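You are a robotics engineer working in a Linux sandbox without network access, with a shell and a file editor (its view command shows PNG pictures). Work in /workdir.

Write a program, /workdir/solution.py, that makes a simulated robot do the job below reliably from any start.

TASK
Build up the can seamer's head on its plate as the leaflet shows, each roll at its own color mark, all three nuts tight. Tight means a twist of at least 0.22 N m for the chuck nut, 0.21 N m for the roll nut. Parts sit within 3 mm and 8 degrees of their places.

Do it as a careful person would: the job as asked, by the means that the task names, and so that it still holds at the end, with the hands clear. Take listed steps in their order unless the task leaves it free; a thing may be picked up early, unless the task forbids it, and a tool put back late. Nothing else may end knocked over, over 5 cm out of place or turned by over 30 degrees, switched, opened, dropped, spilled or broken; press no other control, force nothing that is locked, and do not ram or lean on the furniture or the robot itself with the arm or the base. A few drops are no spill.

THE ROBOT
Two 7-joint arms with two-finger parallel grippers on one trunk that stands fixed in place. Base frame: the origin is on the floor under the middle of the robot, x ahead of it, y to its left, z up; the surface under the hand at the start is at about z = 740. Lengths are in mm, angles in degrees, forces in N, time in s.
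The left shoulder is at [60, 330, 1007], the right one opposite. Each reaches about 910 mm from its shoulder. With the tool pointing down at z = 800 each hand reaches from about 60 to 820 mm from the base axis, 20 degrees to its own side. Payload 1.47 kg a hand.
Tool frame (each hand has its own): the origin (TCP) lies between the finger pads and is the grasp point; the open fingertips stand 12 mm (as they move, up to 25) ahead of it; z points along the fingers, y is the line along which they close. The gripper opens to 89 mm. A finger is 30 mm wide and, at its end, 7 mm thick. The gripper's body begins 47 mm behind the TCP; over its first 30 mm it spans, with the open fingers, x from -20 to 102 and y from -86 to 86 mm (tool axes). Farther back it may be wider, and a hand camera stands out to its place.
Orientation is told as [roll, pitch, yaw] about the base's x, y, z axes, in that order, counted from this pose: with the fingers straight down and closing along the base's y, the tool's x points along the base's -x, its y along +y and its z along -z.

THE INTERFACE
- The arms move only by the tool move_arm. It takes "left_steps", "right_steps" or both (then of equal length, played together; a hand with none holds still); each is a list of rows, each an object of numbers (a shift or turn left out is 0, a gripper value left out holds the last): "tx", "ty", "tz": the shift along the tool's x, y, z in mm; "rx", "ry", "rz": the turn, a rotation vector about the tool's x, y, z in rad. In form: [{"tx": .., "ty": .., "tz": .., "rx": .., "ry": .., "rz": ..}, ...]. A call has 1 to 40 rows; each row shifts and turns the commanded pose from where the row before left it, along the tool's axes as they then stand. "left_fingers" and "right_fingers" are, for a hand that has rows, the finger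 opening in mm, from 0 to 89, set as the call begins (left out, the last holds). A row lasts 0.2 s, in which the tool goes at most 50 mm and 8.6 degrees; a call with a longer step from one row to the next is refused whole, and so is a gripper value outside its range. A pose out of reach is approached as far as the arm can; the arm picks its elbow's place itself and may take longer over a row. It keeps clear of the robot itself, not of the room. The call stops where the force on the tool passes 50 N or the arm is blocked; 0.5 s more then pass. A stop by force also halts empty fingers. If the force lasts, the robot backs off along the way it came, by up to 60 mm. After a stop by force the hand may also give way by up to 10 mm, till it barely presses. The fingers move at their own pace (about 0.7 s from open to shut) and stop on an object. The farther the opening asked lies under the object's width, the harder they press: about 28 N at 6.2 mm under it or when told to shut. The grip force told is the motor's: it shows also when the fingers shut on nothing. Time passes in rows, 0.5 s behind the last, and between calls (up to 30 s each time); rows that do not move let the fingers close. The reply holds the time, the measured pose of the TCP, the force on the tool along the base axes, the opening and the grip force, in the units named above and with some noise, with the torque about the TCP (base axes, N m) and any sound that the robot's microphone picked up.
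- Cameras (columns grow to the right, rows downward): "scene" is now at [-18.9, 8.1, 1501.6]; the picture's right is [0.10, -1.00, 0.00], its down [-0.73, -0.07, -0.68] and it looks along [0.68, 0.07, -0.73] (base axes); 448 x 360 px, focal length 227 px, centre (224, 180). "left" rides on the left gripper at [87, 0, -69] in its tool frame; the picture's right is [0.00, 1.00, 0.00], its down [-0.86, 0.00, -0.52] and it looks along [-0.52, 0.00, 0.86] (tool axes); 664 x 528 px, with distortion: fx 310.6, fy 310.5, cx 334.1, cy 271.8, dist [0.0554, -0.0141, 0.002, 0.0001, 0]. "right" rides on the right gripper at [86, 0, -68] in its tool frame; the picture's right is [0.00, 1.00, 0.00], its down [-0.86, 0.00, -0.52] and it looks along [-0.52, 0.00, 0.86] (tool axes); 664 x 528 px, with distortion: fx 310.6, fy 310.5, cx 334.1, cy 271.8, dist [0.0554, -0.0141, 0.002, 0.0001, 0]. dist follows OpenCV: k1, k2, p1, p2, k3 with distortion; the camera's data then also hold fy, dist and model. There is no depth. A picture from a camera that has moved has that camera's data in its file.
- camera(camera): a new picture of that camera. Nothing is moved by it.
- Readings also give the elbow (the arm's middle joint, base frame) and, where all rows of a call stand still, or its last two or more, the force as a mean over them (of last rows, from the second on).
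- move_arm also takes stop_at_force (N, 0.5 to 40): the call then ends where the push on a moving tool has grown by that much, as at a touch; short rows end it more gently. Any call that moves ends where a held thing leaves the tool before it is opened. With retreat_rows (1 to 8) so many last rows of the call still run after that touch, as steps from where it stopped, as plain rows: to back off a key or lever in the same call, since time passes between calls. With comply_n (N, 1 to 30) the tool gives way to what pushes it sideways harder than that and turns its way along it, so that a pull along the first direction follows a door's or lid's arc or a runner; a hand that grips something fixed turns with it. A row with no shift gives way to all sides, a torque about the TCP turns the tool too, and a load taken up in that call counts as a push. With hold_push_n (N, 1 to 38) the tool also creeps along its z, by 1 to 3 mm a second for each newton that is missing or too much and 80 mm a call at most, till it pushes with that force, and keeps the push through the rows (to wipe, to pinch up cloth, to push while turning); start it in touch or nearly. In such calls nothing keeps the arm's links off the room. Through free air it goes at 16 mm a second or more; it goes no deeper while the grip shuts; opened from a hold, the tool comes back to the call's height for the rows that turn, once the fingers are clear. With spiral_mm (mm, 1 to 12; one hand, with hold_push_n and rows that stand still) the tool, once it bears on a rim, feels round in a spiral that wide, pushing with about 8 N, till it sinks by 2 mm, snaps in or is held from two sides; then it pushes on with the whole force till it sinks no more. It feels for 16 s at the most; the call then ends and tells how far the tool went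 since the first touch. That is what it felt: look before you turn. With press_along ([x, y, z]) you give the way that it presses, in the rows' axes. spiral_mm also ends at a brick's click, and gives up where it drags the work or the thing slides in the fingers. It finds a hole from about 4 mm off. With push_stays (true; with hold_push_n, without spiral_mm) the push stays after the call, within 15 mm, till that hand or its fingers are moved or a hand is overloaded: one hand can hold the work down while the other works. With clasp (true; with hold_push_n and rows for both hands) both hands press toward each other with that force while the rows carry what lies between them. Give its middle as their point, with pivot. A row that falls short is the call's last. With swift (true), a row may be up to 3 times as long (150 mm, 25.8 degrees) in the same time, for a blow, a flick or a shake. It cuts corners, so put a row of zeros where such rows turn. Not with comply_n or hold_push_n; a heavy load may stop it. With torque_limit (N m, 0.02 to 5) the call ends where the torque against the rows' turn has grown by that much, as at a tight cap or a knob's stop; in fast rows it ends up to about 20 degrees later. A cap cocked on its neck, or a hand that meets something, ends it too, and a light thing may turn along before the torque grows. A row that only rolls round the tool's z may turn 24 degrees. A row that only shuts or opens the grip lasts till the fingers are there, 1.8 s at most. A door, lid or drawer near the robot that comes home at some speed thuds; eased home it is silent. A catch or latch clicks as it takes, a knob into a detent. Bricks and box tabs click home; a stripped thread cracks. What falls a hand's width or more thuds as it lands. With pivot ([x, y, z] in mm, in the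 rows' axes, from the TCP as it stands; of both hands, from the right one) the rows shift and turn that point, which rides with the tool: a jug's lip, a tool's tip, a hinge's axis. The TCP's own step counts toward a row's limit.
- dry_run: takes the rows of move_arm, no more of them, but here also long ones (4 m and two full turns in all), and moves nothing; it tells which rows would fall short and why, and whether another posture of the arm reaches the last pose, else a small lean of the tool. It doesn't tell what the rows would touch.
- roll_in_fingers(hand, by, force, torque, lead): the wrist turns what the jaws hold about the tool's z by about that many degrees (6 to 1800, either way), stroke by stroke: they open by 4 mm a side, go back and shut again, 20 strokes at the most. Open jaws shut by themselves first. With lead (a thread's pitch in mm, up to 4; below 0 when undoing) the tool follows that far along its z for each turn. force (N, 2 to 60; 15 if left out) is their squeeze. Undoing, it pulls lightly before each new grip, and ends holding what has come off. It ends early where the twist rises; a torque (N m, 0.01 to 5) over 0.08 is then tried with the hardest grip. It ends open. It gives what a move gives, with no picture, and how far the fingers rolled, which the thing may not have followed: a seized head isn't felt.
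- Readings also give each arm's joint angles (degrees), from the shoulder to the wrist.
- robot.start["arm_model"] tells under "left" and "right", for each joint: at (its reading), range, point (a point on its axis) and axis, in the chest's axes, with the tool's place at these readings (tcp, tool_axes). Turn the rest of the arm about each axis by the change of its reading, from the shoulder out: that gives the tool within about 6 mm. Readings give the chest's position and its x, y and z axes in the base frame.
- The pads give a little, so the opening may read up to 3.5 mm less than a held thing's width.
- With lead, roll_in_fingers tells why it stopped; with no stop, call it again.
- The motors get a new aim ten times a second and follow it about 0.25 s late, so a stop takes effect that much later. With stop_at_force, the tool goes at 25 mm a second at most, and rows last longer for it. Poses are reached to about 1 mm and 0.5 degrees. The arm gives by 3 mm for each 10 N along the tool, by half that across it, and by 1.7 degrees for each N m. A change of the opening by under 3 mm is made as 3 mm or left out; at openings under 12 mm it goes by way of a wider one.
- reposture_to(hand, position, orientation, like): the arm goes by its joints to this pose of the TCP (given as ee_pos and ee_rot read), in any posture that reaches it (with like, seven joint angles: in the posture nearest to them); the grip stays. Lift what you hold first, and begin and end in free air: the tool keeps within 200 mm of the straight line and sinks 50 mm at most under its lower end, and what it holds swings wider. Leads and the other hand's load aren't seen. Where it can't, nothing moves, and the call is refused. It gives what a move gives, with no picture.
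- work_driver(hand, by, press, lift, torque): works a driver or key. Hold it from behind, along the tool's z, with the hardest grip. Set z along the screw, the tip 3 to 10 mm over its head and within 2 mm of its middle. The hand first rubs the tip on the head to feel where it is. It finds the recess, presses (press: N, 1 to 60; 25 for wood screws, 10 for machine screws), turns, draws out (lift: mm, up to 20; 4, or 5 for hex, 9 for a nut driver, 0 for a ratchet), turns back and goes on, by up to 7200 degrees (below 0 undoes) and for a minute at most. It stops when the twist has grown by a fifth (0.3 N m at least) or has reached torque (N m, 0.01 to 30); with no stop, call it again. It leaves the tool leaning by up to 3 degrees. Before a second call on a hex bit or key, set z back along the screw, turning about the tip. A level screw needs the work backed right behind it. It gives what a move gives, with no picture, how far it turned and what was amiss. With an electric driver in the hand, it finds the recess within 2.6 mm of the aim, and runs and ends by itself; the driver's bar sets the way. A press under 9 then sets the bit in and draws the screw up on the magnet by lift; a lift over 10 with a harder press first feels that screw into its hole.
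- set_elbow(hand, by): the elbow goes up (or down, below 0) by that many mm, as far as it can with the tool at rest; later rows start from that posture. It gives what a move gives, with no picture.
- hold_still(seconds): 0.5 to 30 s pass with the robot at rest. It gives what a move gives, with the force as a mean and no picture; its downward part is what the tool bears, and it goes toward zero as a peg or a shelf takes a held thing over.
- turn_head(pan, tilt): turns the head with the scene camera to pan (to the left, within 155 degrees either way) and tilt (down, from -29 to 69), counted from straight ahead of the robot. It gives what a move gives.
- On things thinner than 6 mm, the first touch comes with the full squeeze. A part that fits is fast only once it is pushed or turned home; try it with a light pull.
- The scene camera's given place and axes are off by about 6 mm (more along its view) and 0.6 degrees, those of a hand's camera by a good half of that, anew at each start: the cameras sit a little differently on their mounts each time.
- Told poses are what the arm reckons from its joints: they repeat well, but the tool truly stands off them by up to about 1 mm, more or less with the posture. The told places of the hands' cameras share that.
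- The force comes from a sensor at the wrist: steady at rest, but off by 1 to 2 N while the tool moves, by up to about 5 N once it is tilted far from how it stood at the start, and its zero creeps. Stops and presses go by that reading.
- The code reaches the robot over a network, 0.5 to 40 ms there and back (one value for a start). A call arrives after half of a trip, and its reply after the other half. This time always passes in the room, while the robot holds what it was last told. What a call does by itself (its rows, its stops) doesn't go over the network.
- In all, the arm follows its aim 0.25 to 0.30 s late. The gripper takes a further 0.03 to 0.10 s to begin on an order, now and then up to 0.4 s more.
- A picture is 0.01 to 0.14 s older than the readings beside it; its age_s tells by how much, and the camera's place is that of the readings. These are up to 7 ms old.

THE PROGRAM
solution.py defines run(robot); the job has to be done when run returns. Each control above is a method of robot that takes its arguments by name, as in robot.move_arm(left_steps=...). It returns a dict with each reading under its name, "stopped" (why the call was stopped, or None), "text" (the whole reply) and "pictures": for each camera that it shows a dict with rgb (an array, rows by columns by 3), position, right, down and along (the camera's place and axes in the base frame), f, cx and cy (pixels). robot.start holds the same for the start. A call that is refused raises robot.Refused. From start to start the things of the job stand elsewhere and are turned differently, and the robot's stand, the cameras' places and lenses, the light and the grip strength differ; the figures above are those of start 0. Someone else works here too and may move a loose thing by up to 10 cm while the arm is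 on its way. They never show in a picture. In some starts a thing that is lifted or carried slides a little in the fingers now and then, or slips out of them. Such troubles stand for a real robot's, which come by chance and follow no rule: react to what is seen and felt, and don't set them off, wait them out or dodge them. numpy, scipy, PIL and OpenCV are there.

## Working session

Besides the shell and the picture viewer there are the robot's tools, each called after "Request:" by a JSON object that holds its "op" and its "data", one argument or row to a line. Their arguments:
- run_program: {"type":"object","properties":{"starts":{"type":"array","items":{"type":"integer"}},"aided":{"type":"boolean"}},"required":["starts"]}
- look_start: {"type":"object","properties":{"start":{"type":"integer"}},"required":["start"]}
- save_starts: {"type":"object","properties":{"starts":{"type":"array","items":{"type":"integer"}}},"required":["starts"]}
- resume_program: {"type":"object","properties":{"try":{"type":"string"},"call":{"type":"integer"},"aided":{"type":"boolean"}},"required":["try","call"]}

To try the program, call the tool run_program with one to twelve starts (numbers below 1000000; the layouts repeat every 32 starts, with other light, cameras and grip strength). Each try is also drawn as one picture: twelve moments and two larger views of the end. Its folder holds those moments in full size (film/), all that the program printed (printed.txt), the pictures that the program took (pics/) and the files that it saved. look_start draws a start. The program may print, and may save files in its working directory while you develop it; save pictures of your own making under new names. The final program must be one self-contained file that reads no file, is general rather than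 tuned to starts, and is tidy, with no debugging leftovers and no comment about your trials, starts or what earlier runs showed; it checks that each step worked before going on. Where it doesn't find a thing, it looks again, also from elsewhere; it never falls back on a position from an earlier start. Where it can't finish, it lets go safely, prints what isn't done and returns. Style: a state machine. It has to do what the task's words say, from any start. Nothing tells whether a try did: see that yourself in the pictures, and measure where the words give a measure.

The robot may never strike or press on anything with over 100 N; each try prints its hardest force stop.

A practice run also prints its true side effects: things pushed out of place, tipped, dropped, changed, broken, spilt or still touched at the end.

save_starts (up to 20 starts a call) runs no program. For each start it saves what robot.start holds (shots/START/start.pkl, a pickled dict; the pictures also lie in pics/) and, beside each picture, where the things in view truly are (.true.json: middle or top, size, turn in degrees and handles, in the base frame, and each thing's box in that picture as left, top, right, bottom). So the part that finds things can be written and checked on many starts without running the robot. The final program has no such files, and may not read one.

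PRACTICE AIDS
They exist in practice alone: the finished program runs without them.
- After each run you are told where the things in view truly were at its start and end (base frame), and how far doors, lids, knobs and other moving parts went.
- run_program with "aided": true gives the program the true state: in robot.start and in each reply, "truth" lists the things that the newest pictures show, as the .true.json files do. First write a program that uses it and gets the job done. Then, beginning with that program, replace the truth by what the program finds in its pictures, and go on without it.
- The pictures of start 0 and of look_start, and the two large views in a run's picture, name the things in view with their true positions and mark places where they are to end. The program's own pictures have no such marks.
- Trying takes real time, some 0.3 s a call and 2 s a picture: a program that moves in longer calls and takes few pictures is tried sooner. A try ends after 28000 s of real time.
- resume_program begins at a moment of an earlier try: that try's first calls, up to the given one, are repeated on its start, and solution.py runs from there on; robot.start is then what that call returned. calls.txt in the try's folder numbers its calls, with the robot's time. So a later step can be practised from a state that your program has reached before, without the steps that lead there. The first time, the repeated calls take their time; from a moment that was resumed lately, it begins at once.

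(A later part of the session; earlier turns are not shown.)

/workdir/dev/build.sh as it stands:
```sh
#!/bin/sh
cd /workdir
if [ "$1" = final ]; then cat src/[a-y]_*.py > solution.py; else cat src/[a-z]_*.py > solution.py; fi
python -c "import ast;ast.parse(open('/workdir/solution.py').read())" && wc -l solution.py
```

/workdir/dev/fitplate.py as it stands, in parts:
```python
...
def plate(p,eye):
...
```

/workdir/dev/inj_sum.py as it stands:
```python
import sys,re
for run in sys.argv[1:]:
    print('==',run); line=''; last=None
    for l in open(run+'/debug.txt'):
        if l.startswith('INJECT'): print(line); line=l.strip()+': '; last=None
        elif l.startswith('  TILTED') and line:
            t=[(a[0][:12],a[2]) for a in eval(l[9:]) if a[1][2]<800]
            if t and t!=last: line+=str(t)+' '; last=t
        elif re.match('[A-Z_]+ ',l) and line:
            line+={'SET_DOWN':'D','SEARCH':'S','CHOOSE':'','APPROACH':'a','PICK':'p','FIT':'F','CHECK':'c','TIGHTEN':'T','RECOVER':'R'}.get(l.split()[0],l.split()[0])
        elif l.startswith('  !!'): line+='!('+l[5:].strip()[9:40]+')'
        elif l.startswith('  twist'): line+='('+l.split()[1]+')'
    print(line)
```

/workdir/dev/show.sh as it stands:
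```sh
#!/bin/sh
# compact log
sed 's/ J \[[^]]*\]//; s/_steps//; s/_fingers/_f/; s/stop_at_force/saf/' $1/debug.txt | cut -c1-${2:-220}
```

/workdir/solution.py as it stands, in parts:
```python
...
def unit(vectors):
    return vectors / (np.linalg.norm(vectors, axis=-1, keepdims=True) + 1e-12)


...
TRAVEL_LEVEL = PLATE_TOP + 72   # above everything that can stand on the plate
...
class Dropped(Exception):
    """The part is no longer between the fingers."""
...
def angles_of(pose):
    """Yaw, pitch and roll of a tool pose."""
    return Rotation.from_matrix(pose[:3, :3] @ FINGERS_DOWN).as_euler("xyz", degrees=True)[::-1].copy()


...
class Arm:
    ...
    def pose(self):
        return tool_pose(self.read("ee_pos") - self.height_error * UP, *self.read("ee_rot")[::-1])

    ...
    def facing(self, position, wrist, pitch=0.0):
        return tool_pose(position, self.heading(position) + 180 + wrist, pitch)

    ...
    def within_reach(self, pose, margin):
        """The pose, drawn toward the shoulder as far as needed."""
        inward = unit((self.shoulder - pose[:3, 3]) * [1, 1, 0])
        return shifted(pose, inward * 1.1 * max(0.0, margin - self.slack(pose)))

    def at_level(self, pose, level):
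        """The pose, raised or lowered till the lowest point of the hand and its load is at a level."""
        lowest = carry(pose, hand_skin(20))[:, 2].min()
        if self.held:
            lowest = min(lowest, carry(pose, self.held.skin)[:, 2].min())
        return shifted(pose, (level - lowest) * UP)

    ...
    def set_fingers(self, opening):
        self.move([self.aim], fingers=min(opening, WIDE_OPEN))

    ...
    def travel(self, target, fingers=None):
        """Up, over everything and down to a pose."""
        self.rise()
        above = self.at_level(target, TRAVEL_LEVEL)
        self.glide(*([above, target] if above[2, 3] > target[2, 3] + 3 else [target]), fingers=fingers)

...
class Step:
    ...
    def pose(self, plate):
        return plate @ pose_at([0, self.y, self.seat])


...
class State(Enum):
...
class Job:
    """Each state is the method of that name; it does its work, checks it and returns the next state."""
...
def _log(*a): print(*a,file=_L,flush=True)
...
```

```bash
cd /workdir; cat > dev/inject2.py <<'E'

# ---- practice only: drops made on purpose near and over the plate, to try the recovery
import random as _rn
_pick=Job.pick; _hit=set(); _R=_rn.Random()
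def _inj(self):
    nxt=_pick(self); arm=self.arm; k=len(self.done)
    if k in _hit or nxt is not State.FIT: return nxt
    _hit.add(k)
    if _R.random()>INJECT_P: return nxt
    place=self.todo[0].pose(arm.plate)[:3,3]; way=unit((arm.pose[:3,3]-place)*[1,1,0])
    spot=place+way*_R.uniform(5,90)
    _log('INJECT',arm.held.shape.name,(spot-arm.plate[:3,3])[:2].round())
    arm.travel(arm.within_reach(arm.at_level(arm.facing(spot,np.clip(arm.winding,-130,130),angles_of(arm.pose)[1]),TRAVEL_LEVEL),10))
    held=arm.held; arm.held=None; arm.set_fingers(arm.girth+25); arm.set_fingers(0); arm.held=held
    raise Dropped('injected')
Job.pick=_inj
E
dev/build.sh; (echo 'INJECT_P=0.25'; cat dev/inject2.py) >> solution.py
```

```text
1585 solution.py
```

Request:
{"op": "run_program", "data": {
  "starts": [99,100,101,102,103,104,105,106,107,108,109,110],
  "aided": true
}}

```text
start 99: the program ran to its end; ended at 1614 s after 541 calls; force stops 0; side effects: none; picture: runs/020_start99/film.png
truly, at the start (base frame, mm): chuck spacer middle [743.0, 48.0, 749.0], turned 142.0 degrees; seaming chuck middle [459.0, 17.0, 748.0], turned 94.0 degrees; roll arm middle [575.0, 231.0, 770.0], turned -107.0 degrees; bronze bushing middle [519.0, 60.0, 751.0], turned 95.0 degrees; gold seaming roll middle [732.0, -132.0, 748.0], turned -113.0 degrees; thrust collar middle [573.0, 320.0, 744.0], turned -41.0 degrees; roll arm middle [586.0, -306.0, 770.0], turned 88.0 degrees; bronze bushing middle [497.0, -69.0, 751.0], turned 40.0 degrees; blue seaming roll middle [689.0, 230.0, 748.0], turned 100.0 degrees; thrust collar middle [347.0, -158.0, 744.0], turned -81.0 degrees; chuck nut middle [495.0, -147.0, 748.0], turned 47.0 degrees; roll nut middle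 [545.0, 455.0, 747.0], turned -63.0 degrees; roll nut middle [578.0, -219.0, 747.0], turned -175.0 degrees
truly, at the end (base frame, mm): seaming chuck middle [640.0, 60.0, 811.0], turned 91.0 degrees; roll arm middle [640.0, 118.0, 814.0], turned -90.0 degrees; gold seaming roll middle [641.0, 118.0, 811.0], turned -83.0 degrees; roll arm middle [640.0, 2.0, 814.0], turned -90.0 degrees; blue seaming roll middle [640.0, 3.0, 811.0], turned 50.0 degrees; roll nut middle [545.0, 455.0, 747.0], turned -63.0 degrees; roll nut middle [578.0, -219.0, 747.0], turned -175.0 degrees
PICK: injected
PICK: injected
Not done: the thrust collar
Not done: the roll nut, screwed on tight
Not done: the roll nut, screwed on tight
calls 541 t 1614.0

start 100: the program ran to its end; ended at 1479 s after 456 calls; force stops 0; side effects: none; picture: runs/020_start100/film.png
truly, at the start (base frame, mm): chuck spacer middle [517.0, 341.0, 749.0], turned -91.0 degrees; seaming chuck middle [557.0, -55.0, 748.0], turned 152.0 degrees; roll arm middle [612.0, 270.0, 770.0], turned -164.0 degrees; bronze bushing middle [482.0, 253.0, 751.0], turned 4.0 degrees; gold seaming roll middle [640.0, -86.0, 748.0], turned -59.0 degrees; thrust collar middle [825.0, 420.0, 744.0], turned 44.0 degrees; roll arm middle [682.0, -231.0, 770.0], turned 118.0 degrees; bronze bushing middle [659.0, -158.0, 751.0], turned -43.0 degrees; blue seaming roll middle [706.0, 323.0, 748.0], turned 54.0 degrees; thrust collar middle [396.0, 14.0, 744.0], turned -168.0 degrees; chuck nut middle [452.0, -109.0, 748.0], turned 95.0 degrees; roll nut middle [505.0, 453.0, 747.0], turned 59.0 degrees; roll nut middle [558.0, -198.0, 747.0], turned 158.0 degrees
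truly, at the end (base frame, mm): chuck spacer middle [640.0, 110.0, 793.0], turned 125.0 degrees; seaming chuck middle [640.0, 110.0, 811.0], turned 179.0 degrees; roll arm middle [640.0, 52.0, 814.0], turned -91.0 degrees; gold seaming roll middle [639.0, 168.0, 811.0], turned -90.0 degrees; thrust collar middle [639.0, 168.0, 825.0], turned 24.0 degrees; roll arm middle [640.0, 168.0, 814.0], turned -91.0 degrees; blue seaming roll middle [640.0, 52.0, 811.0], turned -7.0 degrees; thrust collar middle [640.0, 52.0, 825.0], turned -26.0 degrees; chuck nut middle [640.0, 110.0, 828.0], turned 91.0 degrees; roll nut middle [640.0, 168.0, 836.0], turned 18.0 degrees; roll nut middle [640.0, 52.0, 836.0], turned 167.0 degrees
PICK: injected
PICK: injected
PICK: injected
PICK: injected
PICK: injected
The head is built up and its three nuts are tight.
calls 456 t 1479.2

start 101: the program ran to its end; ended at 1273 s after 302 calls; force stops 0; side effects: none; picture: runs/020_start101/film.png
truly, at the start (base frame, mm): chuck spacer middle [532.0, 94.0, 749.0], turned -161.0 degrees; seaming chuck middle [387.0, -282.0, 748.0], turned -152.0 degrees; roll arm middle [726.0, 107.0, 770.0], turned 18.0 degrees; bronze bushing middle [457.0, 105.0, 751.0], turned -1.0 degrees; gold seaming roll middle [643.0, -280.0, 748.0], turned -117.0 degrees; thrust collar middle [685.0, -155.0, 744.0], turned 15.0 degrees; roll arm middle [505.0, -115.0, 770.0], turned -41.0 degrees; bronze bushing middle [511.0, 10.0, 751.0], turned -141.0 degrees; blue seaming roll middle [639.0, 132.0, 748.0], turned 101.0 degrees; thrust collar middle [563.0, -315.0, 744.0], turned 11.0 degrees; chuck nut middle [480.0, -221.0, 748.0], turned 175.0 degrees; roll nut middle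 [562.0, 167.0, 747.0], turned 155.0 degrees; roll nut middle [595.0, -430.0, 747.0], turned 62.0 degrees
truly, at the end (base frame, mm): chuck spacer middle [640.0, -40.0, 793.0], turned 177.0 degrees; seaming chuck middle [640.0, -40.0, 811.0], turned -91.0 degrees; roll arm middle [752.0, -17.0, 764.0], turned 146.0 degrees; bronze bushing middle [457.0, 105.0, 751.0], turned -1.0 degrees; gold seaming roll middle [643.0, -280.0, 748.0], turned -117.0 degrees; thrust collar middle [685.0, -155.0, 744.0], turned 15.0 degrees; roll arm middle [640.0, 18.0, 814.0], turned -90.0 degrees; bronze bushing middle [481.0, 0.0, 751.0], turned -141.0 degrees; blue seaming roll middle [639.0, 132.0, 748.0], turned 101.0 degrees; thrust collar middle [563.0, -315.0, 744.0], turned 11.0 degrees; chuck nut middle [640.0, -40.0, 828.0], turned 166.0 degrees; roll nut middle [562.0, 167.0, 747.0], turned 155.0 degrees; roll nut middle [595.0, -430.0, 747.0], turned 62.0 degrees
PICK: the fingers missed the chuck spacer
PICK: injected
Not done: the roll arm
Not done: the bushing
Not done: the bushing
Not done: the gold roll
Not done: the blue roll
Not done: the thrust collar
Not done: the thrust collar
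Not done: the roll nut, screwed on tight
Not done: the roll nut, screwed on tight
calls 302 t 1272.5

start 102: the program ran to its end; ended at 1095 s after 268 calls; force stops 0; side effects: none; picture: runs/020_start102/film.png
truly, at the start (base frame, mm): chuck spacer middle [514.0, 60.0, 749.0], turned -144.0 degrees; seaming chuck middle [523.0, -64.0, 748.0], turned 68.0 degrees; roll arm middle [743.0, 126.0, 770.0], turned 27.0 degrees; bronze bushing middle [795.0, -133.0, 751.0], turned 54.0 degrees; gold seaming roll middle [770.0, -251.0, 748.0], turned 96.0 degrees; thrust collar middle [752.0, 252.0, 744.0], turned -167.0 degrees; roll arm middle [722.0, -518.0, 770.0], turned -30.0 degrees; bronze bushing middle [610.0, -462.0, 751.0], turned 68.0 degrees; blue seaming roll middle [843.0, 166.0, 748.0], turned 121.0 degrees; thrust collar middle [642.0, -281.0, 744.0], turned 32.0 degrees; chuck nut middle [564.0, -328.0, 748.0], turned 102.0 degrees; roll nut middle [622.0, 117.0, 747.0], turned -104.0 degrees; roll nut middle [755.0, -393.0, 747.0], turned -68.0 degrees
truly, at the end (base frame, mm): chuck spacer middle [690.0, -90.0, 793.0], turned 160.0 degrees; seaming chuck middle [690.0, -90.0, 811.0], turned 90.0 degrees; roll arm middle [681.0, -155.0, 838.0], turned -15.0 degrees; bronze bushing middle [795.0, -133.0, 751.0], turned 54.0 degrees; gold seaming roll middle [770.0, -251.0, 748.0], turned 96.0 degrees; thrust collar middle [752.0, 252.0, 744.0], turned -167.0 degrees; roll arm middle [690.0, -32.0, 814.0], turned -90.0 degrees; bronze bushing middle [610.0, -462.0, 751.0], turned 68.0 degrees; blue seaming roll middle [843.0, 166.0, 748.0], turned 121.0 degrees; thrust collar middle [642.0, -281.0, 744.0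], turned 32.0 degrees; chuck nut middle [690.0, -90.0, 828.0], turned 107.0 degrees; roll nut middle [622.0, 117.0, 747.0], turned -104.0 degrees; roll nut middle [755.0, -393.0, 747.0], turned -68.0 degrees
PICK: injected
PICK: injected
Not done: the roll arm
Not done: the bushing
Not done: the bushing
Not done: the gold roll
Not done: the blue roll
Not done: the thrust collar
Not done: the thrust collar
Not done: the roll nut, screwed on tight
Not done: the roll nut, screwed on tight
calls 268 t 1095.1

start 103: the program ran to its end; ended at 2262 s after 909 calls; force stops 0; side effects: none; picture: runs/020_start103/film.png
truly, at the start (base frame, mm): chuck spacer middle [386.0, 255.0, 749.0], turned 115.0 degrees; seaming chuck middle [435.0, -224.0, 748.0], turned 36.0 degrees; roll arm middle [513.0, 226.0, 770.0], turned -55.0 degrees; bronze bushing middle [748.0, 126.0, 751.0], turned 47.0 degrees; gold seaming roll middle [649.0, -177.0, 748.0], turned -137.0 degrees; thrust collar middle [673.0, 175.0, 744.0], turned 165.0 degrees; roll arm middle [446.0, 123.0, 770.0], turned -110.0 degrees; bronze bushing middle [545.0, -340.0, 751.0], turned -145.0 degrees; blue seaming roll middle [773.0, 194.0, 748.0], turned 81.0 degrees; thrust collar middle [465.0, -37.0, 744.0], turned -180.0 degrees; chuck nut middle [559.0, -277.0, 748.0], turned 44.0 degrees; roll nut middle [617.0, 294.0, 747.0], turned -53.0 degrees; roll nut middle [646.0, -310.0, 747.0], turned 51.0 degrees
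truly, at the end (base frame, mm): chuck spacer middle [640.0, 10.0, 793.0], turned 96.0 degrees; seaming chuck middle [640.0, 10.0, 811.0], turned 90.0 degrees; roll arm middle [640.0, -49.0, 814.0], turned -90.0 degrees; bronze bushing middle [640.0, -49.0, 809.0], turned 27.0 degrees; gold seaming roll middle [640.0, 42.0, 821.0], turned -149.0 degrees; thrust collar middle [673.0, 175.0, 744.0], turned 165.0 degrees; roll arm middle [640.0, 68.0, 814.0], turned -90.0 degrees; bronze bushing middle [641.0, 68.0, 810.0], turned -95.0 degrees; blue seaming roll middle [773.0, 194.0, 748.0], turned 81.0 degrees; thrust collar middle [465.0, -37.0, 744.0], turned -180.0 degrees; chuck nut middle [640.0, 10.0, 828.0], turned 44.0 degrees; roll nut middle [617.0, 294.0, 747.0], turned -54.0 degrees; roll nut middle [646.0, -310.0, 747.0], turned 51.0 degrees
PICK: injected
PICK: injected
Not done: the gold roll
Not done: the blue roll
Not done: the thrust collar
Not done: the thrust collar
Not done: the roll nut, screwed on tight
Not done: the roll nut, screwed on tight
calls 909 t 2262.5

start 104: the program ran to its end; ended at 1387 s after 436 calls; force stops 0; side effects: none; picture: runs/020_start104/film.png
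truly, at the start (base frame, mm): chuck spacer middle [664.0, -81.0, 749.0], turned 173.0 degrees; seaming chuck middle [472.0, 116.0, 748.0], turned -72.0 degrees; roll arm middle [580.0, 217.0, 770.0], turned -59.0 degrees; bronze bushing middle [702.0, 225.0, 751.0], turned -44.0 degrees; gold seaming roll middle [738.0, -182.0, 748.0], turned 110.0 degrees; thrust collar middle [641.0, 442.0, 744.0], turned -129.0 degrees; roll arm middle [811.0, -334.0, 770.0], turned 91.0 degrees; bronze bushing middle [683.0, -370.0, 751.0], turned -140.0 degrees; blue seaming roll middle [762.0, 302.0, 748.0], turned 165.0 degrees; thrust collar middle [496.0, -258.0, 744.0], turned -17.0 degrees; chuck nut middle [624.0, -159.0, 748.0], turned 79.0 degrees; roll nut middle [576.0, 309.0, 747.0], turned -42.0 degrees; roll nut middle [665.0, -264.0, 747.0], turned -162.0 degrees
truly, at the end (base frame, mm): chuck spacer middle [640.0, 60.0, 793.0], turned -178.0 degrees; seaming chuck middle [640.0, 60.0, 811.0], turned -90.0 degrees; roll arm middle [640.0, 118.0, 814.0], turned -91.0 degrees; gold seaming roll middle [640.0, 118.0, 811.0], turned 5.0 degrees; thrust collar middle [639.0, 118.0, 825.0], turned -133.0 degrees; roll arm middle [640.0, 2.0, 814.0], turned -91.0 degrees; blue seaming roll middle [640.0, 2.0, 811.0], turned 105.0 degrees; thrust collar middle [640.0, 2.0, 825.0], turned 54.0 degrees; chuck nut middle [640.0, 60.0, 828.0], turned 84.0 degrees; roll nut middle [640.0, 2.0, 836.0], turned -16.0 degrees; roll nut middle [640.0, 118.0, 836.0], turned -143.0 degrees
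PICK: injected
PICK: injected
PICK: injected
FIT: the thrust collar slipped out
PICK: injected
The head is built up and its three nuts are tight.
calls 436 t 1387.3

start 105: the program ran to its end; ended at 577 s after 188 calls; force stops 0; side effects: none; picture: runs/020_start105/film.png
truly, at the start (base frame, mm): chuck spacer middle [692.0, 383.0, 749.0], turned 28.0 degrees; seaming chuck middle [732.0, -83.0, 748.0], turned 150.0 degrees; roll arm middle [526.0, 272.0, 770.0], turned 64.0 degrees; bronze bushing middle [455.0, 27.0, 751.0], turned -94.0 degrees; gold seaming roll middle [771.0, -194.0, 748.0], turned 39.0 degrees; thrust collar middle [546.0, 449.0, 744.0], turned -156.0 degrees; roll arm middle [649.0, -67.0, 770.0], turned -21.0 degrees; bronze bushing middle [778.0, 33.0, 751.0], turned -148.0 degrees; blue seaming roll middle [780.0, 237.0, 748.0], turned 80.0 degrees; thrust collar middle [567.0, -120.0, 744.0], turned -75.0 degrees; chuck nut middle [559.0, -213.0, 748.0], turned -99.0 degrees; roll nut middle [623.0, 387.0, 747.0], turned 79.0 degrees; roll nut middle [684.0, -273.0, 747.0], turned 18.0 degrees
truly, at the end (base frame, mm): seaming chuck middle [641.0, 110.0, 811.0], turned 90.0 degrees; roll arm middle [526.0, 272.0, 770.0], turned 64.0 degrees; bronze bushing middle [455.0, 27.0, 751.0], turned -94.0 degrees; gold seaming roll middle [771.0, -194.0, 748.0], turned 39.0 degrees; thrust collar middle [546.0, 449.0, 744.0], turned -156.0 degrees; roll arm middle [499.0, 289.0, 784.0], turned -9.0 degrees; blue seaming roll middle [780.0, 237.0, 748.0], turned 80.0 degrees; thrust collar middle [567.0, -120.0, 744.0], turned -75.0 degrees; chuck nut middle [640.0, 110.0, 828.0], turned -92.0 degrees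; roll nut middle [623.0, 387.0, 747.0], turned 79.0 degrees; roll nut middle [684.0, -273.0, 747.0], turned 18.0 degrees
PICK: injected
PICK: injected
Not done: the roll arm
Not done: the roll arm
Not done: the bushing
Not done: the bushing
Not done: the gold roll
Not done: the blue roll
Not done: the thrust collar
Not done: the thrust collar
Not done: the roll nut, screwed on tight
Not done: the roll nut, screwed on tight
calls 188 t 576.9

start 106: the program ran to its end; ended at 1318 s after 382 calls; force stops 0; side effects: none; picture: runs/020_start106/film.png
truly, at the start (base frame, mm): chuck spacer middle [761.0, 119.0, 749.0], turned 92.0 degrees; seaming chuck middle [634.0, -307.0, 748.0], turned 166.0 degrees; roll arm middle [525.0, 318.0, 770.0], turned 28.0 degrees; bronze bushing middle [499.0, -44.0, 751.0], turned -118.0 degrees; gold seaming roll middle [669.0, -106.0, 748.0], turned -101.0 degrees; thrust collar middle [434.0, 151.0, 744.0], turned -167.0 degrees; roll arm middle [547.0, 93.0, 770.0], turned 19.0 degrees; bronze bushing middle [757.0, -43.0, 751.0], turned 27.0 degrees; blue seaming roll middle [674.0, 419.0, 748.0], turned 112.0 degrees; thrust collar middle [644.0, -19.0, 744.0], turned -172.0 degrees; chuck nut middle [556.0, -94.0, 748.0], turned -61.0 degrees; roll nut middle [565.0, 518.0, 747.0], turned 148.0 degrees; roll nut middle [747.0, -186.0, 747.0], turned 162.0 degrees
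truly, at the end (base frame, mm): chuck spacer middle [640.0, 110.0, 793.0], turned 93.0 degrees; seaming chuck middle [640.0, 110.0, 811.0], turned -180.0 degrees; roll arm middle [640.0, 168.0, 814.0], turned -91.0 degrees; gold seaming roll middle [640.0, 169.0, 811.0], turned -102.0 degrees; thrust collar middle [640.0, 168.0, 825.0], turned -148.0 degrees; roll arm middle [640.0, 52.0, 814.0], turned -91.0 degrees; blue seaming roll middle [640.0, 52.0, 811.0], turned 42.0 degrees; thrust collar middle [640.0, 52.0, 825.0], turned -163.0 degrees; chuck nut middle [640.0, 110.0, 828.0], turned -66.0 degrees; roll nut middle [640.0, 168.0, 836.0], turned 1.0 degrees; roll nut middle [640.0, 52.0, 836.0], turned 170.0 degrees
PICK: injected
The head is built up and its three nuts are tight.
calls 382 t 1318.2

start 107: the program ran to its end; ended at 1172 s after 344 calls; force stops 0; side effects: none; picture: runs/020_start107/film.png
truly, at the start (base frame, mm): chuck spacer middle [491.0, 142.0, 749.0], turned 42.0 degrees; seaming chuck middle [635.0, -28.0, 748.0], turned -27.0 degrees; roll arm middle [794.0, 403.0, 770.0], turned -111.0 degrees; bronze bushing middle [515.0, 276.0, 751.0], turned 28.0 degrees; gold seaming roll middle [766.0, -126.0, 748.0], turned -109.0 degrees; thrust collar middle [609.0, 399.0, 744.0], turned 153.0 degrees; roll arm middle [728.0, -26.0, 770.0], turned 172.0 degrees; bronze bushing middle [521.0, -12.0, 751.0], turned -137.0 degrees; blue seaming roll middle [716.0, 308.0, 748.0], turned 15.0 degrees; thrust collar middle [610.0, -126.0, 744.0], turned 20.0 degrees; chuck nut middle [506.0, -126.0, 748.0], turned -20.0 degrees; roll nut middle [605.0, 537.0, 747.0], turned -15.0 degrees; roll nut middle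 [688.0, -214.0, 747.0], turned 80.0 degrees
truly, at the end (base frame, mm): chuck spacer middle [640.0, 110.0, 793.0], turned 42.0 degrees; seaming chuck middle [640.0, 110.0, 811.0], turned -2.0 degrees; roll arm middle [640.0, 168.0, 814.0], turned -91.0 degrees; gold seaming roll middle [639.0, 169.0, 811.0], turned -109.0 degrees; thrust collar middle [640.0, 168.0, 825.0], turned 41.0 degrees; roll arm middle [640.0, 52.0, 814.0], turned -91.0 degrees; blue seaming roll middle [640.0, 52.0, 811.0], turned -45.0 degrees; thrust collar middle [640.0, 52.0, 825.0], turned 41.0 degrees; chuck nut middle [640.0, 110.0, 828.0], turned -36.0 degrees; roll nut middle [640.0, 168.0, 836.0], turned -67.0 degrees; roll nut middle [640.0, 52.0, 836.0], turned 89.0 degrees
PICK: injected
PICK: injected
The head is built up and its three nuts are tight.
calls 344 t 1172.3

start 108: the program ran to its end; ended at 1182 s after 347 calls; force stops 0; side effects: none; picture: runs/020_start108/film.png
truly, at the start (base frame, mm): chuck spacer middle [608.0, 326.0, 749.0], turned 136.0 degrees; seaming chuck middle [477.0, 150.0, 748.0], turned 71.0 degrees; roll arm middle [464.0, 420.0, 770.0], turned 56.0 degrees; bronze bushing middle [759.0, 27.0, 751.0], turned 100.0 degrees; gold seaming roll middle [659.0, -59.0, 748.0], turned -133.0 degrees; thrust collar middle [766.0, 191.0, 744.0], turned 20.0 degrees; roll arm middle [779.0, -330.0, 770.0], turned -151.0 degrees; bronze bushing middle [423.0, -45.0, 751.0], turned -75.0 degrees; blue seaming roll middle [708.0, 259.0, 748.0], turned 89.0 degrees; thrust collar middle [481.0, 18.0, 744.0], turned 175.0 degrees; chuck nut middle [544.0, -197.0, 748.0], turned -20.0 degrees; roll nut middle [679.0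, 429.0, 747.0], turned 172.0 degrees; roll nut middle [643.0, -175.0, 747.0], turned -75.0 degrees
truly, at the end (base frame, mm): chuck spacer middle [641.0, 110.0, 793.0], turned 115.0 degrees; seaming chuck middle [640.0, 110.0, 811.0], turned 89.0 degrees; roll arm middle [640.0, 168.0, 814.0], turned -91.0 degrees; gold seaming roll middle [639.0, 169.0, 811.0], turned -174.0 degrees; thrust collar middle [640.0, 52.0, 825.0], turned 9.0 degrees; roll arm middle [640.0, 52.0, 814.0], turned -91.0 degrees; blue seaming roll middle [640.0, 53.0, 811.0], turned 38.0 degrees; thrust collar middle [639.0, 168.0, 825.0], turned -165.0 degrees; chuck nut middle [640.0, 110.0, 828.0], turned -18.0 degrees; roll nut middle [640.0, 168.0, 836.0], turned 131.0 degrees; roll nut middle [640.0, 52.0, 836.0], turned -66.0 degrees
PICK: injected
PICK: injected
The head is built up and its three nuts are tight.
calls 347 t 1182.2

start 109: the program ran to its end; ended at 1159 s after 364 calls; force stops 0; side effects: none; picture: runs/020_start109/film.png
truly, at the start (base frame, mm): chuck spacer middle [568.0, 174.0, 749.0], turned -44.0 degrees; seaming chuck middle [464.0, 129.0, 748.0], turned -21.0 degrees; roll arm middle [663.0, 428.0, 770.0], turned -173.0 degrees; bronze bushing middle [651.0, 170.0, 751.0], turned 144.0 degrees; gold seaming roll middle [797.0, -186.0, 748.0], turned -52.0 degrees; thrust collar middle [555.0, 236.0, 744.0], turned 68.0 degrees; roll arm middle [462.0, -45.0, 770.0], turned -162.0 degrees; bronze bushing middle [618.0, -118.0, 751.0], turned 15.0 degrees; blue seaming roll middle [674.0, 301.0, 748.0], turned -61.0 degrees; thrust collar middle [466.0, -175.0, 744.0], turned -103.0 degrees; chuck nut middle [586.0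, -266.0, 748.0], turned -98.0 degrees; roll nut middle [484.0, 347.0, 747.0], turned 15.0 degrees; roll nut middle [673.0, -164.0, 747.0], turned 69.0 degrees
truly, at the end (base frame, mm): chuck spacer middle [624.0, 46.0, 794.0], turned 88.0 degrees; seaming chuck middle [640.0, 10.0, 811.0], turned 0.0 degrees; roll arm middle [647.0, 77.0, 830.0], turned -100.0 degrees; bronze bushing middle [652.0, 170.0, 751.0], turned 143.0 degrees; gold seaming roll middle [797.0, -186.0, 748.0], turned -52.0 degrees; thrust collar middle [555.0, 236.0, 744.0], turned 68.0 degrees; roll arm middle [748.0, 44.0, 791.0], turned -90.0 degrees; bronze bushing middle [541.0, -158.0, 751.0], turned 14.0 degrees; blue seaming roll middle [674.0, 301.0, 748.0], turned -61.0 degrees; thrust collar middle [466.0, -175.0, 744.0], turned -103.0 degrees; chuck nut middle [640.0, 10.0, 828.0], turned -162.0 degrees; roll nut middle [484.0, 347.0, 747.0], turned 15.0 degrees; roll nut middle [673.0, -164.0, 747.0], turned 69.0 degrees
PICK: injected
PICK: injected
PICK: injected
FIT: the arm fell short
PICK: the roll arm slipped out
FIT: the arm fell short
FIT: the arm fell short
Not done: the roll arm
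Not done: the roll arm
Not done: the bushing
Not done: the bushing
Not done: the gold roll
Not done: the blue roll
Not done: the thrust collar
Not done: the thrust collar
Not done: the roll nut, screwed on tight
Not done: the roll nut, screwed on tight
calls 364 t 1159.0

start 110: the program ran to its end; ended at 1665 s after 525 calls; force stops 0; side effects: head spacer on the floor; picture: runs/020_start110/film.png
truly, at the start (base frame, mm): chuck spacer middle [476.0, 115.0, 749.0], turned -133.0 degrees; seaming chuck middle [596.0, -168.0, 748.0], turned 18.0 degrees; roll arm middle [773.0, -130.0, 770.0], turned -170.0 degrees; bronze bushing middle [744.0, 257.0, 751.0], turned -128.0 degrees; gold seaming roll middle [693.0, -254.0, 748.0], turned 177.0 degrees; thrust collar middle [575.0, 318.0, 744.0], turned 125.0 degrees; roll arm middle [565.0, -277.0, 770.0], turned -7.0 degrees; bronze bushing middle [624.0, 105.0, 751.0], turned 52.0 degrees; blue seaming roll middle [724.0, 149.0, 748.0], turned 110.0 degrees; thrust collar middle [764.0, -339.0, 744.0], turned 89.0 degrees; chuck nut middle [482.0, -127.0, 748.0], turned -120.0 degrees; roll nut middle [440.0, 220.0, 747.0], turned -96.0 degrees; roll nut middle [655.0, -427.0, 747.0], turned -63.0 degrees
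truly, at the end (base frame, mm): seaming chuck middle [596.0, -168.0, 748.0], turned 18.0 degrees; roll arm middle [773.0, -130.0, 770.0], turned -170.0 degrees; bronze bushing middle [744.0, 257.0, 751.0], turned -128.0 degrees; gold seaming roll middle [693.0, -254.0, 748.0], turned 177.0 degrees; thrust collar middle [575.0, 318.0, 744.0], turned 125.0 degrees; roll arm middle [565.0, -277.0, 770.0], turned -7.0 degrees; bronze bushing middle [624.0, 105.0, 751.0], turned 52.0 degrees; blue seaming roll middle [724.0, 149.0, 748.0], turned 110.0 degrees; thrust collar middle [764.0, -339.0, 744.0], turned 89.0 degrees; chuck nut middle [482.0, -127.0, 748.0], turned -120.0 degrees; roll nut middle [440.0, 220.0, 747.0], turned -96.0 degrees; roll nut middle [655.0, -427.0, 747.0], turned -63.0 degrees
PICK: injected
Not done: the chuck spacer
Not done: the seaming chuck
Not done: the chuck nut, screwed on tight
Not done: the roll arm
Not done: the roll arm
Not done: the bushing
Not done: the bushing
Not done: the gold roll
Not done: the blue roll
Not done: the thrust collar
Not done: the thrust collar
Not done: the roll nut, screwed on tight
Not done: the roll nut, screwed on tight
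calls 525 t 1664.8
```

```bash
cd /workdir; python dev/inj_sum.py runs/020_* | cut -c1-400
```

```text
== runs/020_start100

INJECT chuck spacer [-38.  71.]: R[('chuck spacer', 90)] SapDapFcapFcapFcTcTcT(0.320)cap
INJECT roll arm [-16. 117.]: R[('roll arm', 90)] apDapFcapDapFcapFcap
INJECT bushing [   7. -138.]: R[('bronze bushi', 104)] apDapFcapFcapFcap
INJECT thrust collar [-33.  37.]: RcSaapDapFcSapFcapFcTcTcT(0.350)cap
INJECT roll nut [ -26. -136.]: RapFcTcTcT(0.350)cFINISH
== runs/020_start101
!(the fingers missed the chuck sp)RapFcapFcapFcTcTcT(0.440)capFcap
INJECT roll arm [22. -6.]: R[('roll arm', 136)] SSaSaSaSapDSSSFINISH
== runs/020_start102

INJECT chuck spacer [-6.  5.]: RcapFcapFcTcTcT(0.320)capFcapDap
INJECT roll arm [-11. -48.]: RcSSaSaSaSaSaSaSFINISH
== runs/020_start103
(0.320)cap
INJECT roll arm [-41. 108.]: RapFcapFcapFcapFcap
INJECT gold roll [ 2. 15.]: RSSSSSSSSSSSFINISH
== runs/020_start104
(0.310)capFcapFcap
INJECT bushing [11. 78.]: RcSapFcaapFcap
INJECT gold roll [ 3. 49.]: Rc[('gold seaming', 180)] SapFcapFcap
INJECT thrust collar [  0. 139.]: RapFcapF!(he thrust collar slipped out)RapFcap
INJECT roll nut [-11.  90.]: Rc[('roll nut', 90)] SapFcTcTcT(0.340)cSapDapFcTcTcT(0.340)cFINISH
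== runs/020_start105

INJECT seaming chuck [ 36. -75.]: RapFcapFcTcTcT(0.310)cap
INJECT roll arm [2. 6.]: RDaSaSaSaSaSaSaSaFINISH
== runs/020_start106
(0.340)capFcapFcapFcaapFcapDapFcapFcapFcapFcap
INJECT roll nut [-16. 135.]: R[('roll nut', 90)] apDa[('roll nut', 180)] pFcpDa[('roll nut', 90)] pDapFcTcTcT(0.320)capFcTcTcT(0.350)cFINISH
== runs/020_start107

INJECT chuck nut [-40. -70.]: RapFcTcTcT(0.310)capFcapFcapFcapFcapDapFcapFcap
INJECT thrust collar [-2. 75.]: RcSapFcapFcapFcTcTcT(0.320)capFcTcTcT(0.320)cFINISH
== runs/020_start108
(0.310)cap
INJECT roll arm [-7. 68.]: RcSapFcapFcap
INJECT bushing [-57.   2.]: RapFcaapDapFcapFcapFcapFcapFcapFcTcTcT(0.320)capFcTcTcT(0.360)cFINISH
== runs/020_start109

INJECT chuck spacer [-7. 16.]: Rc[('chuck spacer', 180)] apFcap
INJECT chuck nut [-1. -5.]: Rc[('chuck spacer', 180), ('chuck nut', 180)] SapF[('chuck spacer', 180)] cpDa[('chuck spacer', 180), ('chuck nut', 90)] pD[('chuck spacer', 180)] aapFcTcTcT(0.320)c[('chuck spacer', 179)] ap
INJECT roll arm [  5. 146.]: R[('chuck spacer', 179), ('roll arm', 90)] apFcSapD[('chuck spacer', 179)] aapF!(the arm fell short)RDap!(he roll arm slipped out)RapF!(the arm fell short)RDaapF!(the arm fell short)RDapFc[('chuck spacer', 179), ('roll arm', 30)] pFcSaSaFINISH
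== runs/020_start110

INJECT chuck spacer [-52.  49.]: R[('chuck spacer', 90)] SSaSaSaSSSSSSFINISH
== runs/020_start99

INJECT chuck spacer [68. -8.]: R[('chuck spacer', 90)] SaSSapDaapFcapFcapFcTcTcT(0.310)capFcapFcapFcapFcapFcapFcapFcap
INJECT thrust collar [-47. -84.]: RSSaSaaSaSaSaSaSFINISH
```

```bash
cd /workdir; dev/show.sh runs/020_start109 190 | awk '/^INJECT/ && !f {f=1} f' | head -50; echo ......; dev/show.sh runs/020_start105 230 | tail -50
```

```text
INJECT chuck spacer [-7. 16.]
    #50 t127 glide<travel l {'left': 9} [632.0, 26.8, 882.7] [0.1, 0.4, 149.0] w 35.6 F [0.0, -0.1, -0.8] T [0.02, -0.01, -0.01]  
    #51 t128 set_f<_inj l {'left': 1, 'left_fingers': 61.0} [632.1, 26.8, 883.0] [0.4, 0.0, 149.0] w 60.8 F [0.0, -0.1, 0.0] T [0.02, -0.01, -0.01]  
    #52 t130 set_f<_inj l {'left': 1, 'left_fingers': 0.0} [632.2, 26.4, 882.7] [0.1, -0.2, 148.9] w 0.0 F [-0.1, -0.2, 0.0] T [0.04, -0.03, 0.0]  
RECOVER chuck spacer #52 t130
CHECK chuck spacer #52 t130
    #53 t131 set_f<see_post l {'left': 1, 'left_fingers': 89.0} [632.1, 26.4, 882.6] [0.1, -0.2, 148.9] w 88.8 F [0.1, 0.1, -0.1] T [-0.01, -0.01, 0.0]  
  TILTED [('chuck spacer', [625.0, 46.0, 793.0], 180, 88.0)]
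  plate sup 0.65 [-0.78 -0.72]
  post #54 sup 0.56 [-0.05  0.01  0.72]
CHOOSE seaming chuck #54 t131
  grip left seaming chuck [462.97 129.19 740.  ] cost 0 [139.5   0.    0. ] True
APPROACH seaming chuck #54 t131
    #55 t135 glide<travel l {'left': 15, 'left_f': 89.0} [463.0, 129.3, 837.8] [0.0, -0.2, 139.6] w 88.8 F [0.0, -0.4, 0.1] T [0.07, -0.02, -0.01]  
  TILTED [('chuck spacer', [625.0, 46.0, 793.0], 180, 88.0)]
  seen #56 [('thrust collar', 555, 237, 0.88), ('seaming chuck', 464, 130, 0.83)]
PICK seaming chuck #56 t135
    #57 t140 glide<pick l {'left': 5, 'left_f': 66.0} [464.1, 130.3, 838.1] [0.0, -0.1, 139.6] w 65.9 F [-0.3, -0.3, 0.0] T [0.06, -0.05, -0.01]  
    #58 t144 feel_to<pick l {'left': 19, 'saf': 8} [463.8, 130.2, 763.8] [0.1, -0.2, 139.6] w 65.9 F [0.2, -0.1, 0.0] T [0.03, 0.0, -0.01]  
    #59 t146 set_f<pick l {'left': 1, 'left_fingers': 0.0} [463.8, 130.2, 763.8] [0.1, -0.2, 139.6] w 51.6 F [-0.2, -0.1, 0.0] T [0.03, -0.03, 0.0]  
    #60 t148 rise<pick l {'left': 9} [463.6, 129.9, 881.8] [0.1, -0.1, 139.6] w 51.6 F [0.1, -0.1, -2.3] T [0.02, 0.01, -0.01]  
FIT seaming chuck #60 t148
    #61 t150 glide<travel l {'left': 10} [640.7, 9.7, 881.4] [0.1, -0.2, 161.4] w 51.6 F [0.0, -0.2, -2.3] T [0.03, -0.01, -0.01]  
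  TILTED [('chuck spacer', [625.0, 46.0, 793.0], 180, 88.0)]
  held #62 sup 0.72 [0. 0. 0.] [0. 0. 0.]
  plate sup 0.79 [-0.63 -0.57]
    #63 t153 glide<fit l {'left': 10} [639.8, 9.8, 866.9] [0.1, -0.2, 161.4] w 51.6 F [0.1, 0.0, -2.1] T [0.0, 0.0, -0.01]  
    #64 t158 feel_to<lower l {'left': 22, 'saf': 8} [639.6, 9.5, 826.7] [0.1, -0.2, 161.4] w 51.6 F [0.3, -0.4, -0.6] T [0.09, 0.0, -0.01]  
    #65 t159 set_f<let_go l {'left': 1, 'left_fingers': 59.0} [639.7, 9.6, 825.7] [0.1, -0.2, 161.4] w 59.1 F [0.1, -0.2, 0.1] T [0.04, 0.01, -0.01]  
CHECK seaming chuck #65 t159
    #66 t161 rise<see_post l {'left': 6} [639.4, 9.8, 881.2] [0.1, -0.2, 161.4] w 59.1 F [-0.1, 0.0, -0.1] T [0.01, -0.03, -0.01]  
    #67 t162 set_f<see_post l {'left': 1, 'left_fingers': 89.0} [639.5, 9.8, 881.3] [0.1, -0.2, 161.4] w 88.8 F [0.1, -0.1, -0.2] T [0.03, 0.01, -0.01]  
  TILTED [('chuck spacer', [625.0, 46.0, 793.0], 180, 88.0)]
  plate sup 0.75 [-0.8  -0.89]
  post #68 sup 0.78 [-0.22 -0.21 -0.96]
CHOOSE chuck nut #68 t162
  grip right chuck nut [ 586.59 -266.13  740.  ] cost 0 [-170.    0.    0.] True
APPROACH chuck nut #68 t162
    #69 t166 glide<travel l {'left': 17, 'left_f': 89.0} [588.3, 430.0, 1000.7] [-0.1, 0.2, -158.8] w 88.8 F [0.2, -0.2, -0.1] T [0.04, 0.02, -0.01]  
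    #70 t173 glide<travel r {'right': 29, 'right_f': 89.0} [586.6, -265.8, 836.6] [0.3, -0.1, -170.1] w 88.8 F [-0.6, 0.3, -0.1] T [-0.05, -0.09, 0.0]  
  TILTED [('chuck spacer', [625.0, 46.0, 793.0], 180, 88.0)]
  seen #71 [('chuck nut', 586, -266, 0.84), ('bushing', 540, -157, 0.8)]
PICK chuck nut #71 t173
    #72 t176 glide<pick r {'right': 5, 'right_f': 47.6} [586.7, -265.9, 836.7] [-0.2, -0.1, -170.1] w 47.2 F [-0.1, 0.2, -0.3] T [-0.02, -0.02, 0.0]  
    #73 t180 feel_to<pick r {'right': 18, 'saf': 8} [586.5, -266.4, 768.0] [-0.2, -0.1, -170.1] w 47.2 F [-0.5, 0.7, 0.4] T [-0.09, -0.07, 0.01]  
    #74 t181 set_f<pick r {'right': 1, 'right_fingers': 0.0} [586.3, -266.4, 767.9] [-0.2, -0.1, -170.1] w 33.2 F [-0.5, 0.6, 0.5] T [-0.08, -0.08, 0.0]  
    #75 t184 rise<pick r {'right': 9} [586.4, -265.6, 884.7] [-0.2, -0.1, -170.1] w 33.2 F [0.2, 0.4, -0.6] T [-0.06, 0.02, 0.0]  
INJECT chuck nut [-1. -5.]
    #76 t187 glide<travel r {'right': 12} [638.5, 3.8, 883.0] [0.5, 0.2, -147.1] w 33.2 F [-0.1, 0.3, -0.5] T [-0.05, -0.02, 0.0]  
    #77 t188 set_f<_inj r {'right': 1, 'right_fingers': 58.6} [638.5, 3.8, 882.9] [0.3, -0.3, -147.1] w 58.3 F [-0.2, 0.1, 0.1] T [-0.01, -0.04, 0.0]  
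......
  grip left roll arm [501.91 292.24 740.  ] cost 0 [170.44   0.     0.  ] True
SEARCH roll arm #162 t517
    #163 t520 rise<travel l {'left': 6} [501.8, 292.7, 881.6] [0.2, -0.3, 170.4] w 88.7 F [-0.3, -0.2, -0.1] T [0.01, -0.03, 0.0]  
    #164 t522 glide<travel l {'left': 7, 'left_f': 89.0} [501.0, 291.8, 960.8] [0.1, 0.3, 175.4] w 88.7 F [-0.2, -0.3, -0.2] T [0.03, -0.02, 0.0]  
  seen #165 [('thrust collar', 546, 449, 0.94), ('roll nut', 622, 388, 0.84), ('bushing', 455, 25, 0.79), ('roll arm', 494, 289, 0.71)]
CHOOSE roll arm #165 t522
  grip left roll arm [493.65 289.03 740.  ] cost 0 [169.27   0.     0.  ] True
APPROACH roll arm #165 t522
    #166 t527 glide<travel l {'left': 12, 'left_f': 89.0} [493.8, 289.0, 837.3] [-0.5, 0.2, 169.4] w 88.7 F [-0.5, 0.0, 0.0] T [-0.01, -0.05, 0.01]  
  seen #167 []
CHOOSE roll arm #167 t527
  grip left roll arm [493.65 289.03 740.  ] cost 0 [169.27   0.     0.  ] True
SEARCH roll arm #167 t527
    #168 t530 rise<travel l {'left': 6} [493.2, 288.9, 881.9] [-0.5, 0.3, 169.4] w 88.7 F [-0.6, 0.0, -0.1] T [-0.01, -0.07, 0.0]  
    #169 t532 glide<travel l {'left': 7, 'left_f': 89.0} [494.0, 289.4, 959.9] [0.2, -0.3, 174.5] w 88.7 F [-0.1, -0.2, 0.1] T [0.01, 0.0, 0.01]  
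  seen #170 [('thrust collar', 545, 449, 0.92), ('bushing', 455, 25, 0.77)]
    #171 t537 glide<travel l {'left': 20, 'left_f': 89.0} [494.1, 289.2, 960.1] [0.1, 0.0, 54.5] w 88.7 F [-0.4, 0.1, 0.1] T [-0.03, -0.03, 0.0]  
  seen #172 [('thrust collar', 546, 450, 0.91), ('roll nut', 623, 388, 0.9), ('blue roll', 779, 238, 0.85), ('roll arm', 502, 292, 0.74)]
CHOOSE roll arm #172 t537
  grip left roll arm [501.87 292.3  740.  ] cost 0 [170.56   0.     0.  ] True
APPROACH roll arm #172 t537
    #173 t544 glide<travel l {'left': 24, 'left_f': 89.0} [502.1, 292.8, 835.9] [0.4, -0.1, 170.3] w 88.7 F [-0.3, -0.1, 0.2] T [0.01, -0.03, 0.01]  
  seen #174 []
CHOOSE roll arm #174 t544
  grip left roll arm [501.87 292.3  740.  ] cost 0 [170.56   0.     0.  ] True
SEARCH roll arm #174 t544
    #175 t547 rise<travel l {'left': 6} [502.5, 292.8, 882.1] [0.4, 0.0, 170.3] w 88.7 F [-0.3, -0.1, 0.3] T [0.0, -0.03, 0.01]  
    #176 t549 glide<travel l {'left': 7, 'left_f': 89.0} [501.9, 291.9, 960.1] [0.0, 0.2, 175.0] w 88.7 F [-0.4, -0.1, 0.0] T [0.01, -0.05, 0.0]  
  seen #177 [('thrust collar', 546, 449, 0.91), ('roll nut', 623, 387, 0.84), ('bushing', 456, 25, 0.79), ('roll arm', 495, 289, 0.73)]
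CHOOSE roll arm #177 t549
  grip left roll arm [494.67 288.9  740.  ] cost 0 [170.4   0.    0. ] True
APPROACH roll arm #177 t549
    #178 t553 glide<travel l {'left': 12, 'left_f': 89.0} [494.2, 289.2, 837.3] [-0.3, -0.1, 170.7] w 88.7 F [-0.2, 0.1, -0.1] T [-0.03, -0.02, 0.01]  
  seen #179 []
CHOOSE roll arm #179 t553
  grip left roll arm [494.67 288.9  740.  ] cost 0 [170.4   0.    0. ] True
SEARCH roll arm #179 t553
    #180 t557 rise<travel l {'left': 6} [494.7, 289.1, 881.2] [-0.3, -0.1, 170.7] w 88.7 F [-0.1, 0.3, 0.0] T [-0.06, 0.0, 0.0]  
    #181 t559 glide<travel l {'left': 7, 'left_f': 89.0} [494.9, 288.5, 960.3] [-0.2, 0.0, 174.6] w 88.7 F [-0.4, 0.2, -0.1] T [-0.04, -0.04, 0.0]  
  seen #182 [('thrust collar', 546, 449, 0.93), ('bushing', 456, 26, 0.79)]
    #183 t564 glide<travel l {'left': 20, 'left_f': 89.0} [494.9, 288.9, 960.4] [-0.1, 0.0, 54.6] w 88.7 F [-0.3, 0.1, 0.1] T [-0.03, -0.02, 0.0]  
  seen #184 [('thrust collar', 546, 450, 0.92), ('roll nut', 623, 389, 0.89), ('blue roll', 779, 238, 0.84), ('roll arm', 502, 292, 0.75)]
CHOOSE roll arm #184 t564
  grip left roll arm [502.09 292.31 740.  ] cost 0 [170.49   0.     0.  ] True
APPROACH roll arm #184 t564
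    #185 t570 glide<travel l {'left': 24, 'left_f': 89.0} [501.8, 291.7, 836.9] [0.2, -0.1, 170.4] w 88.7 F [-0.4, 0.1, 0.3] T [-0.03, -0.05, 0.01]  
  seen #186 []
FINISH roll arm #186 t570
    #187 t574 rise<travel l {'left': 6} [502.1, 292.2, 881.4] [0.2, 0.0, 170.4] w 88.7 F [-0.6, 0.2, 0.0] T [-0.05, -0.07, 0.0]  
    #188 t577 glide<travel l {'left': 12, 'left_f': 89.0} [589.0, 530.3, 1000.4] [0.0, 0.1, -163.8] w 88.7 F [-0.5, 0.0, 0.2] T [-0.02, -0.06, 0.0]  
```

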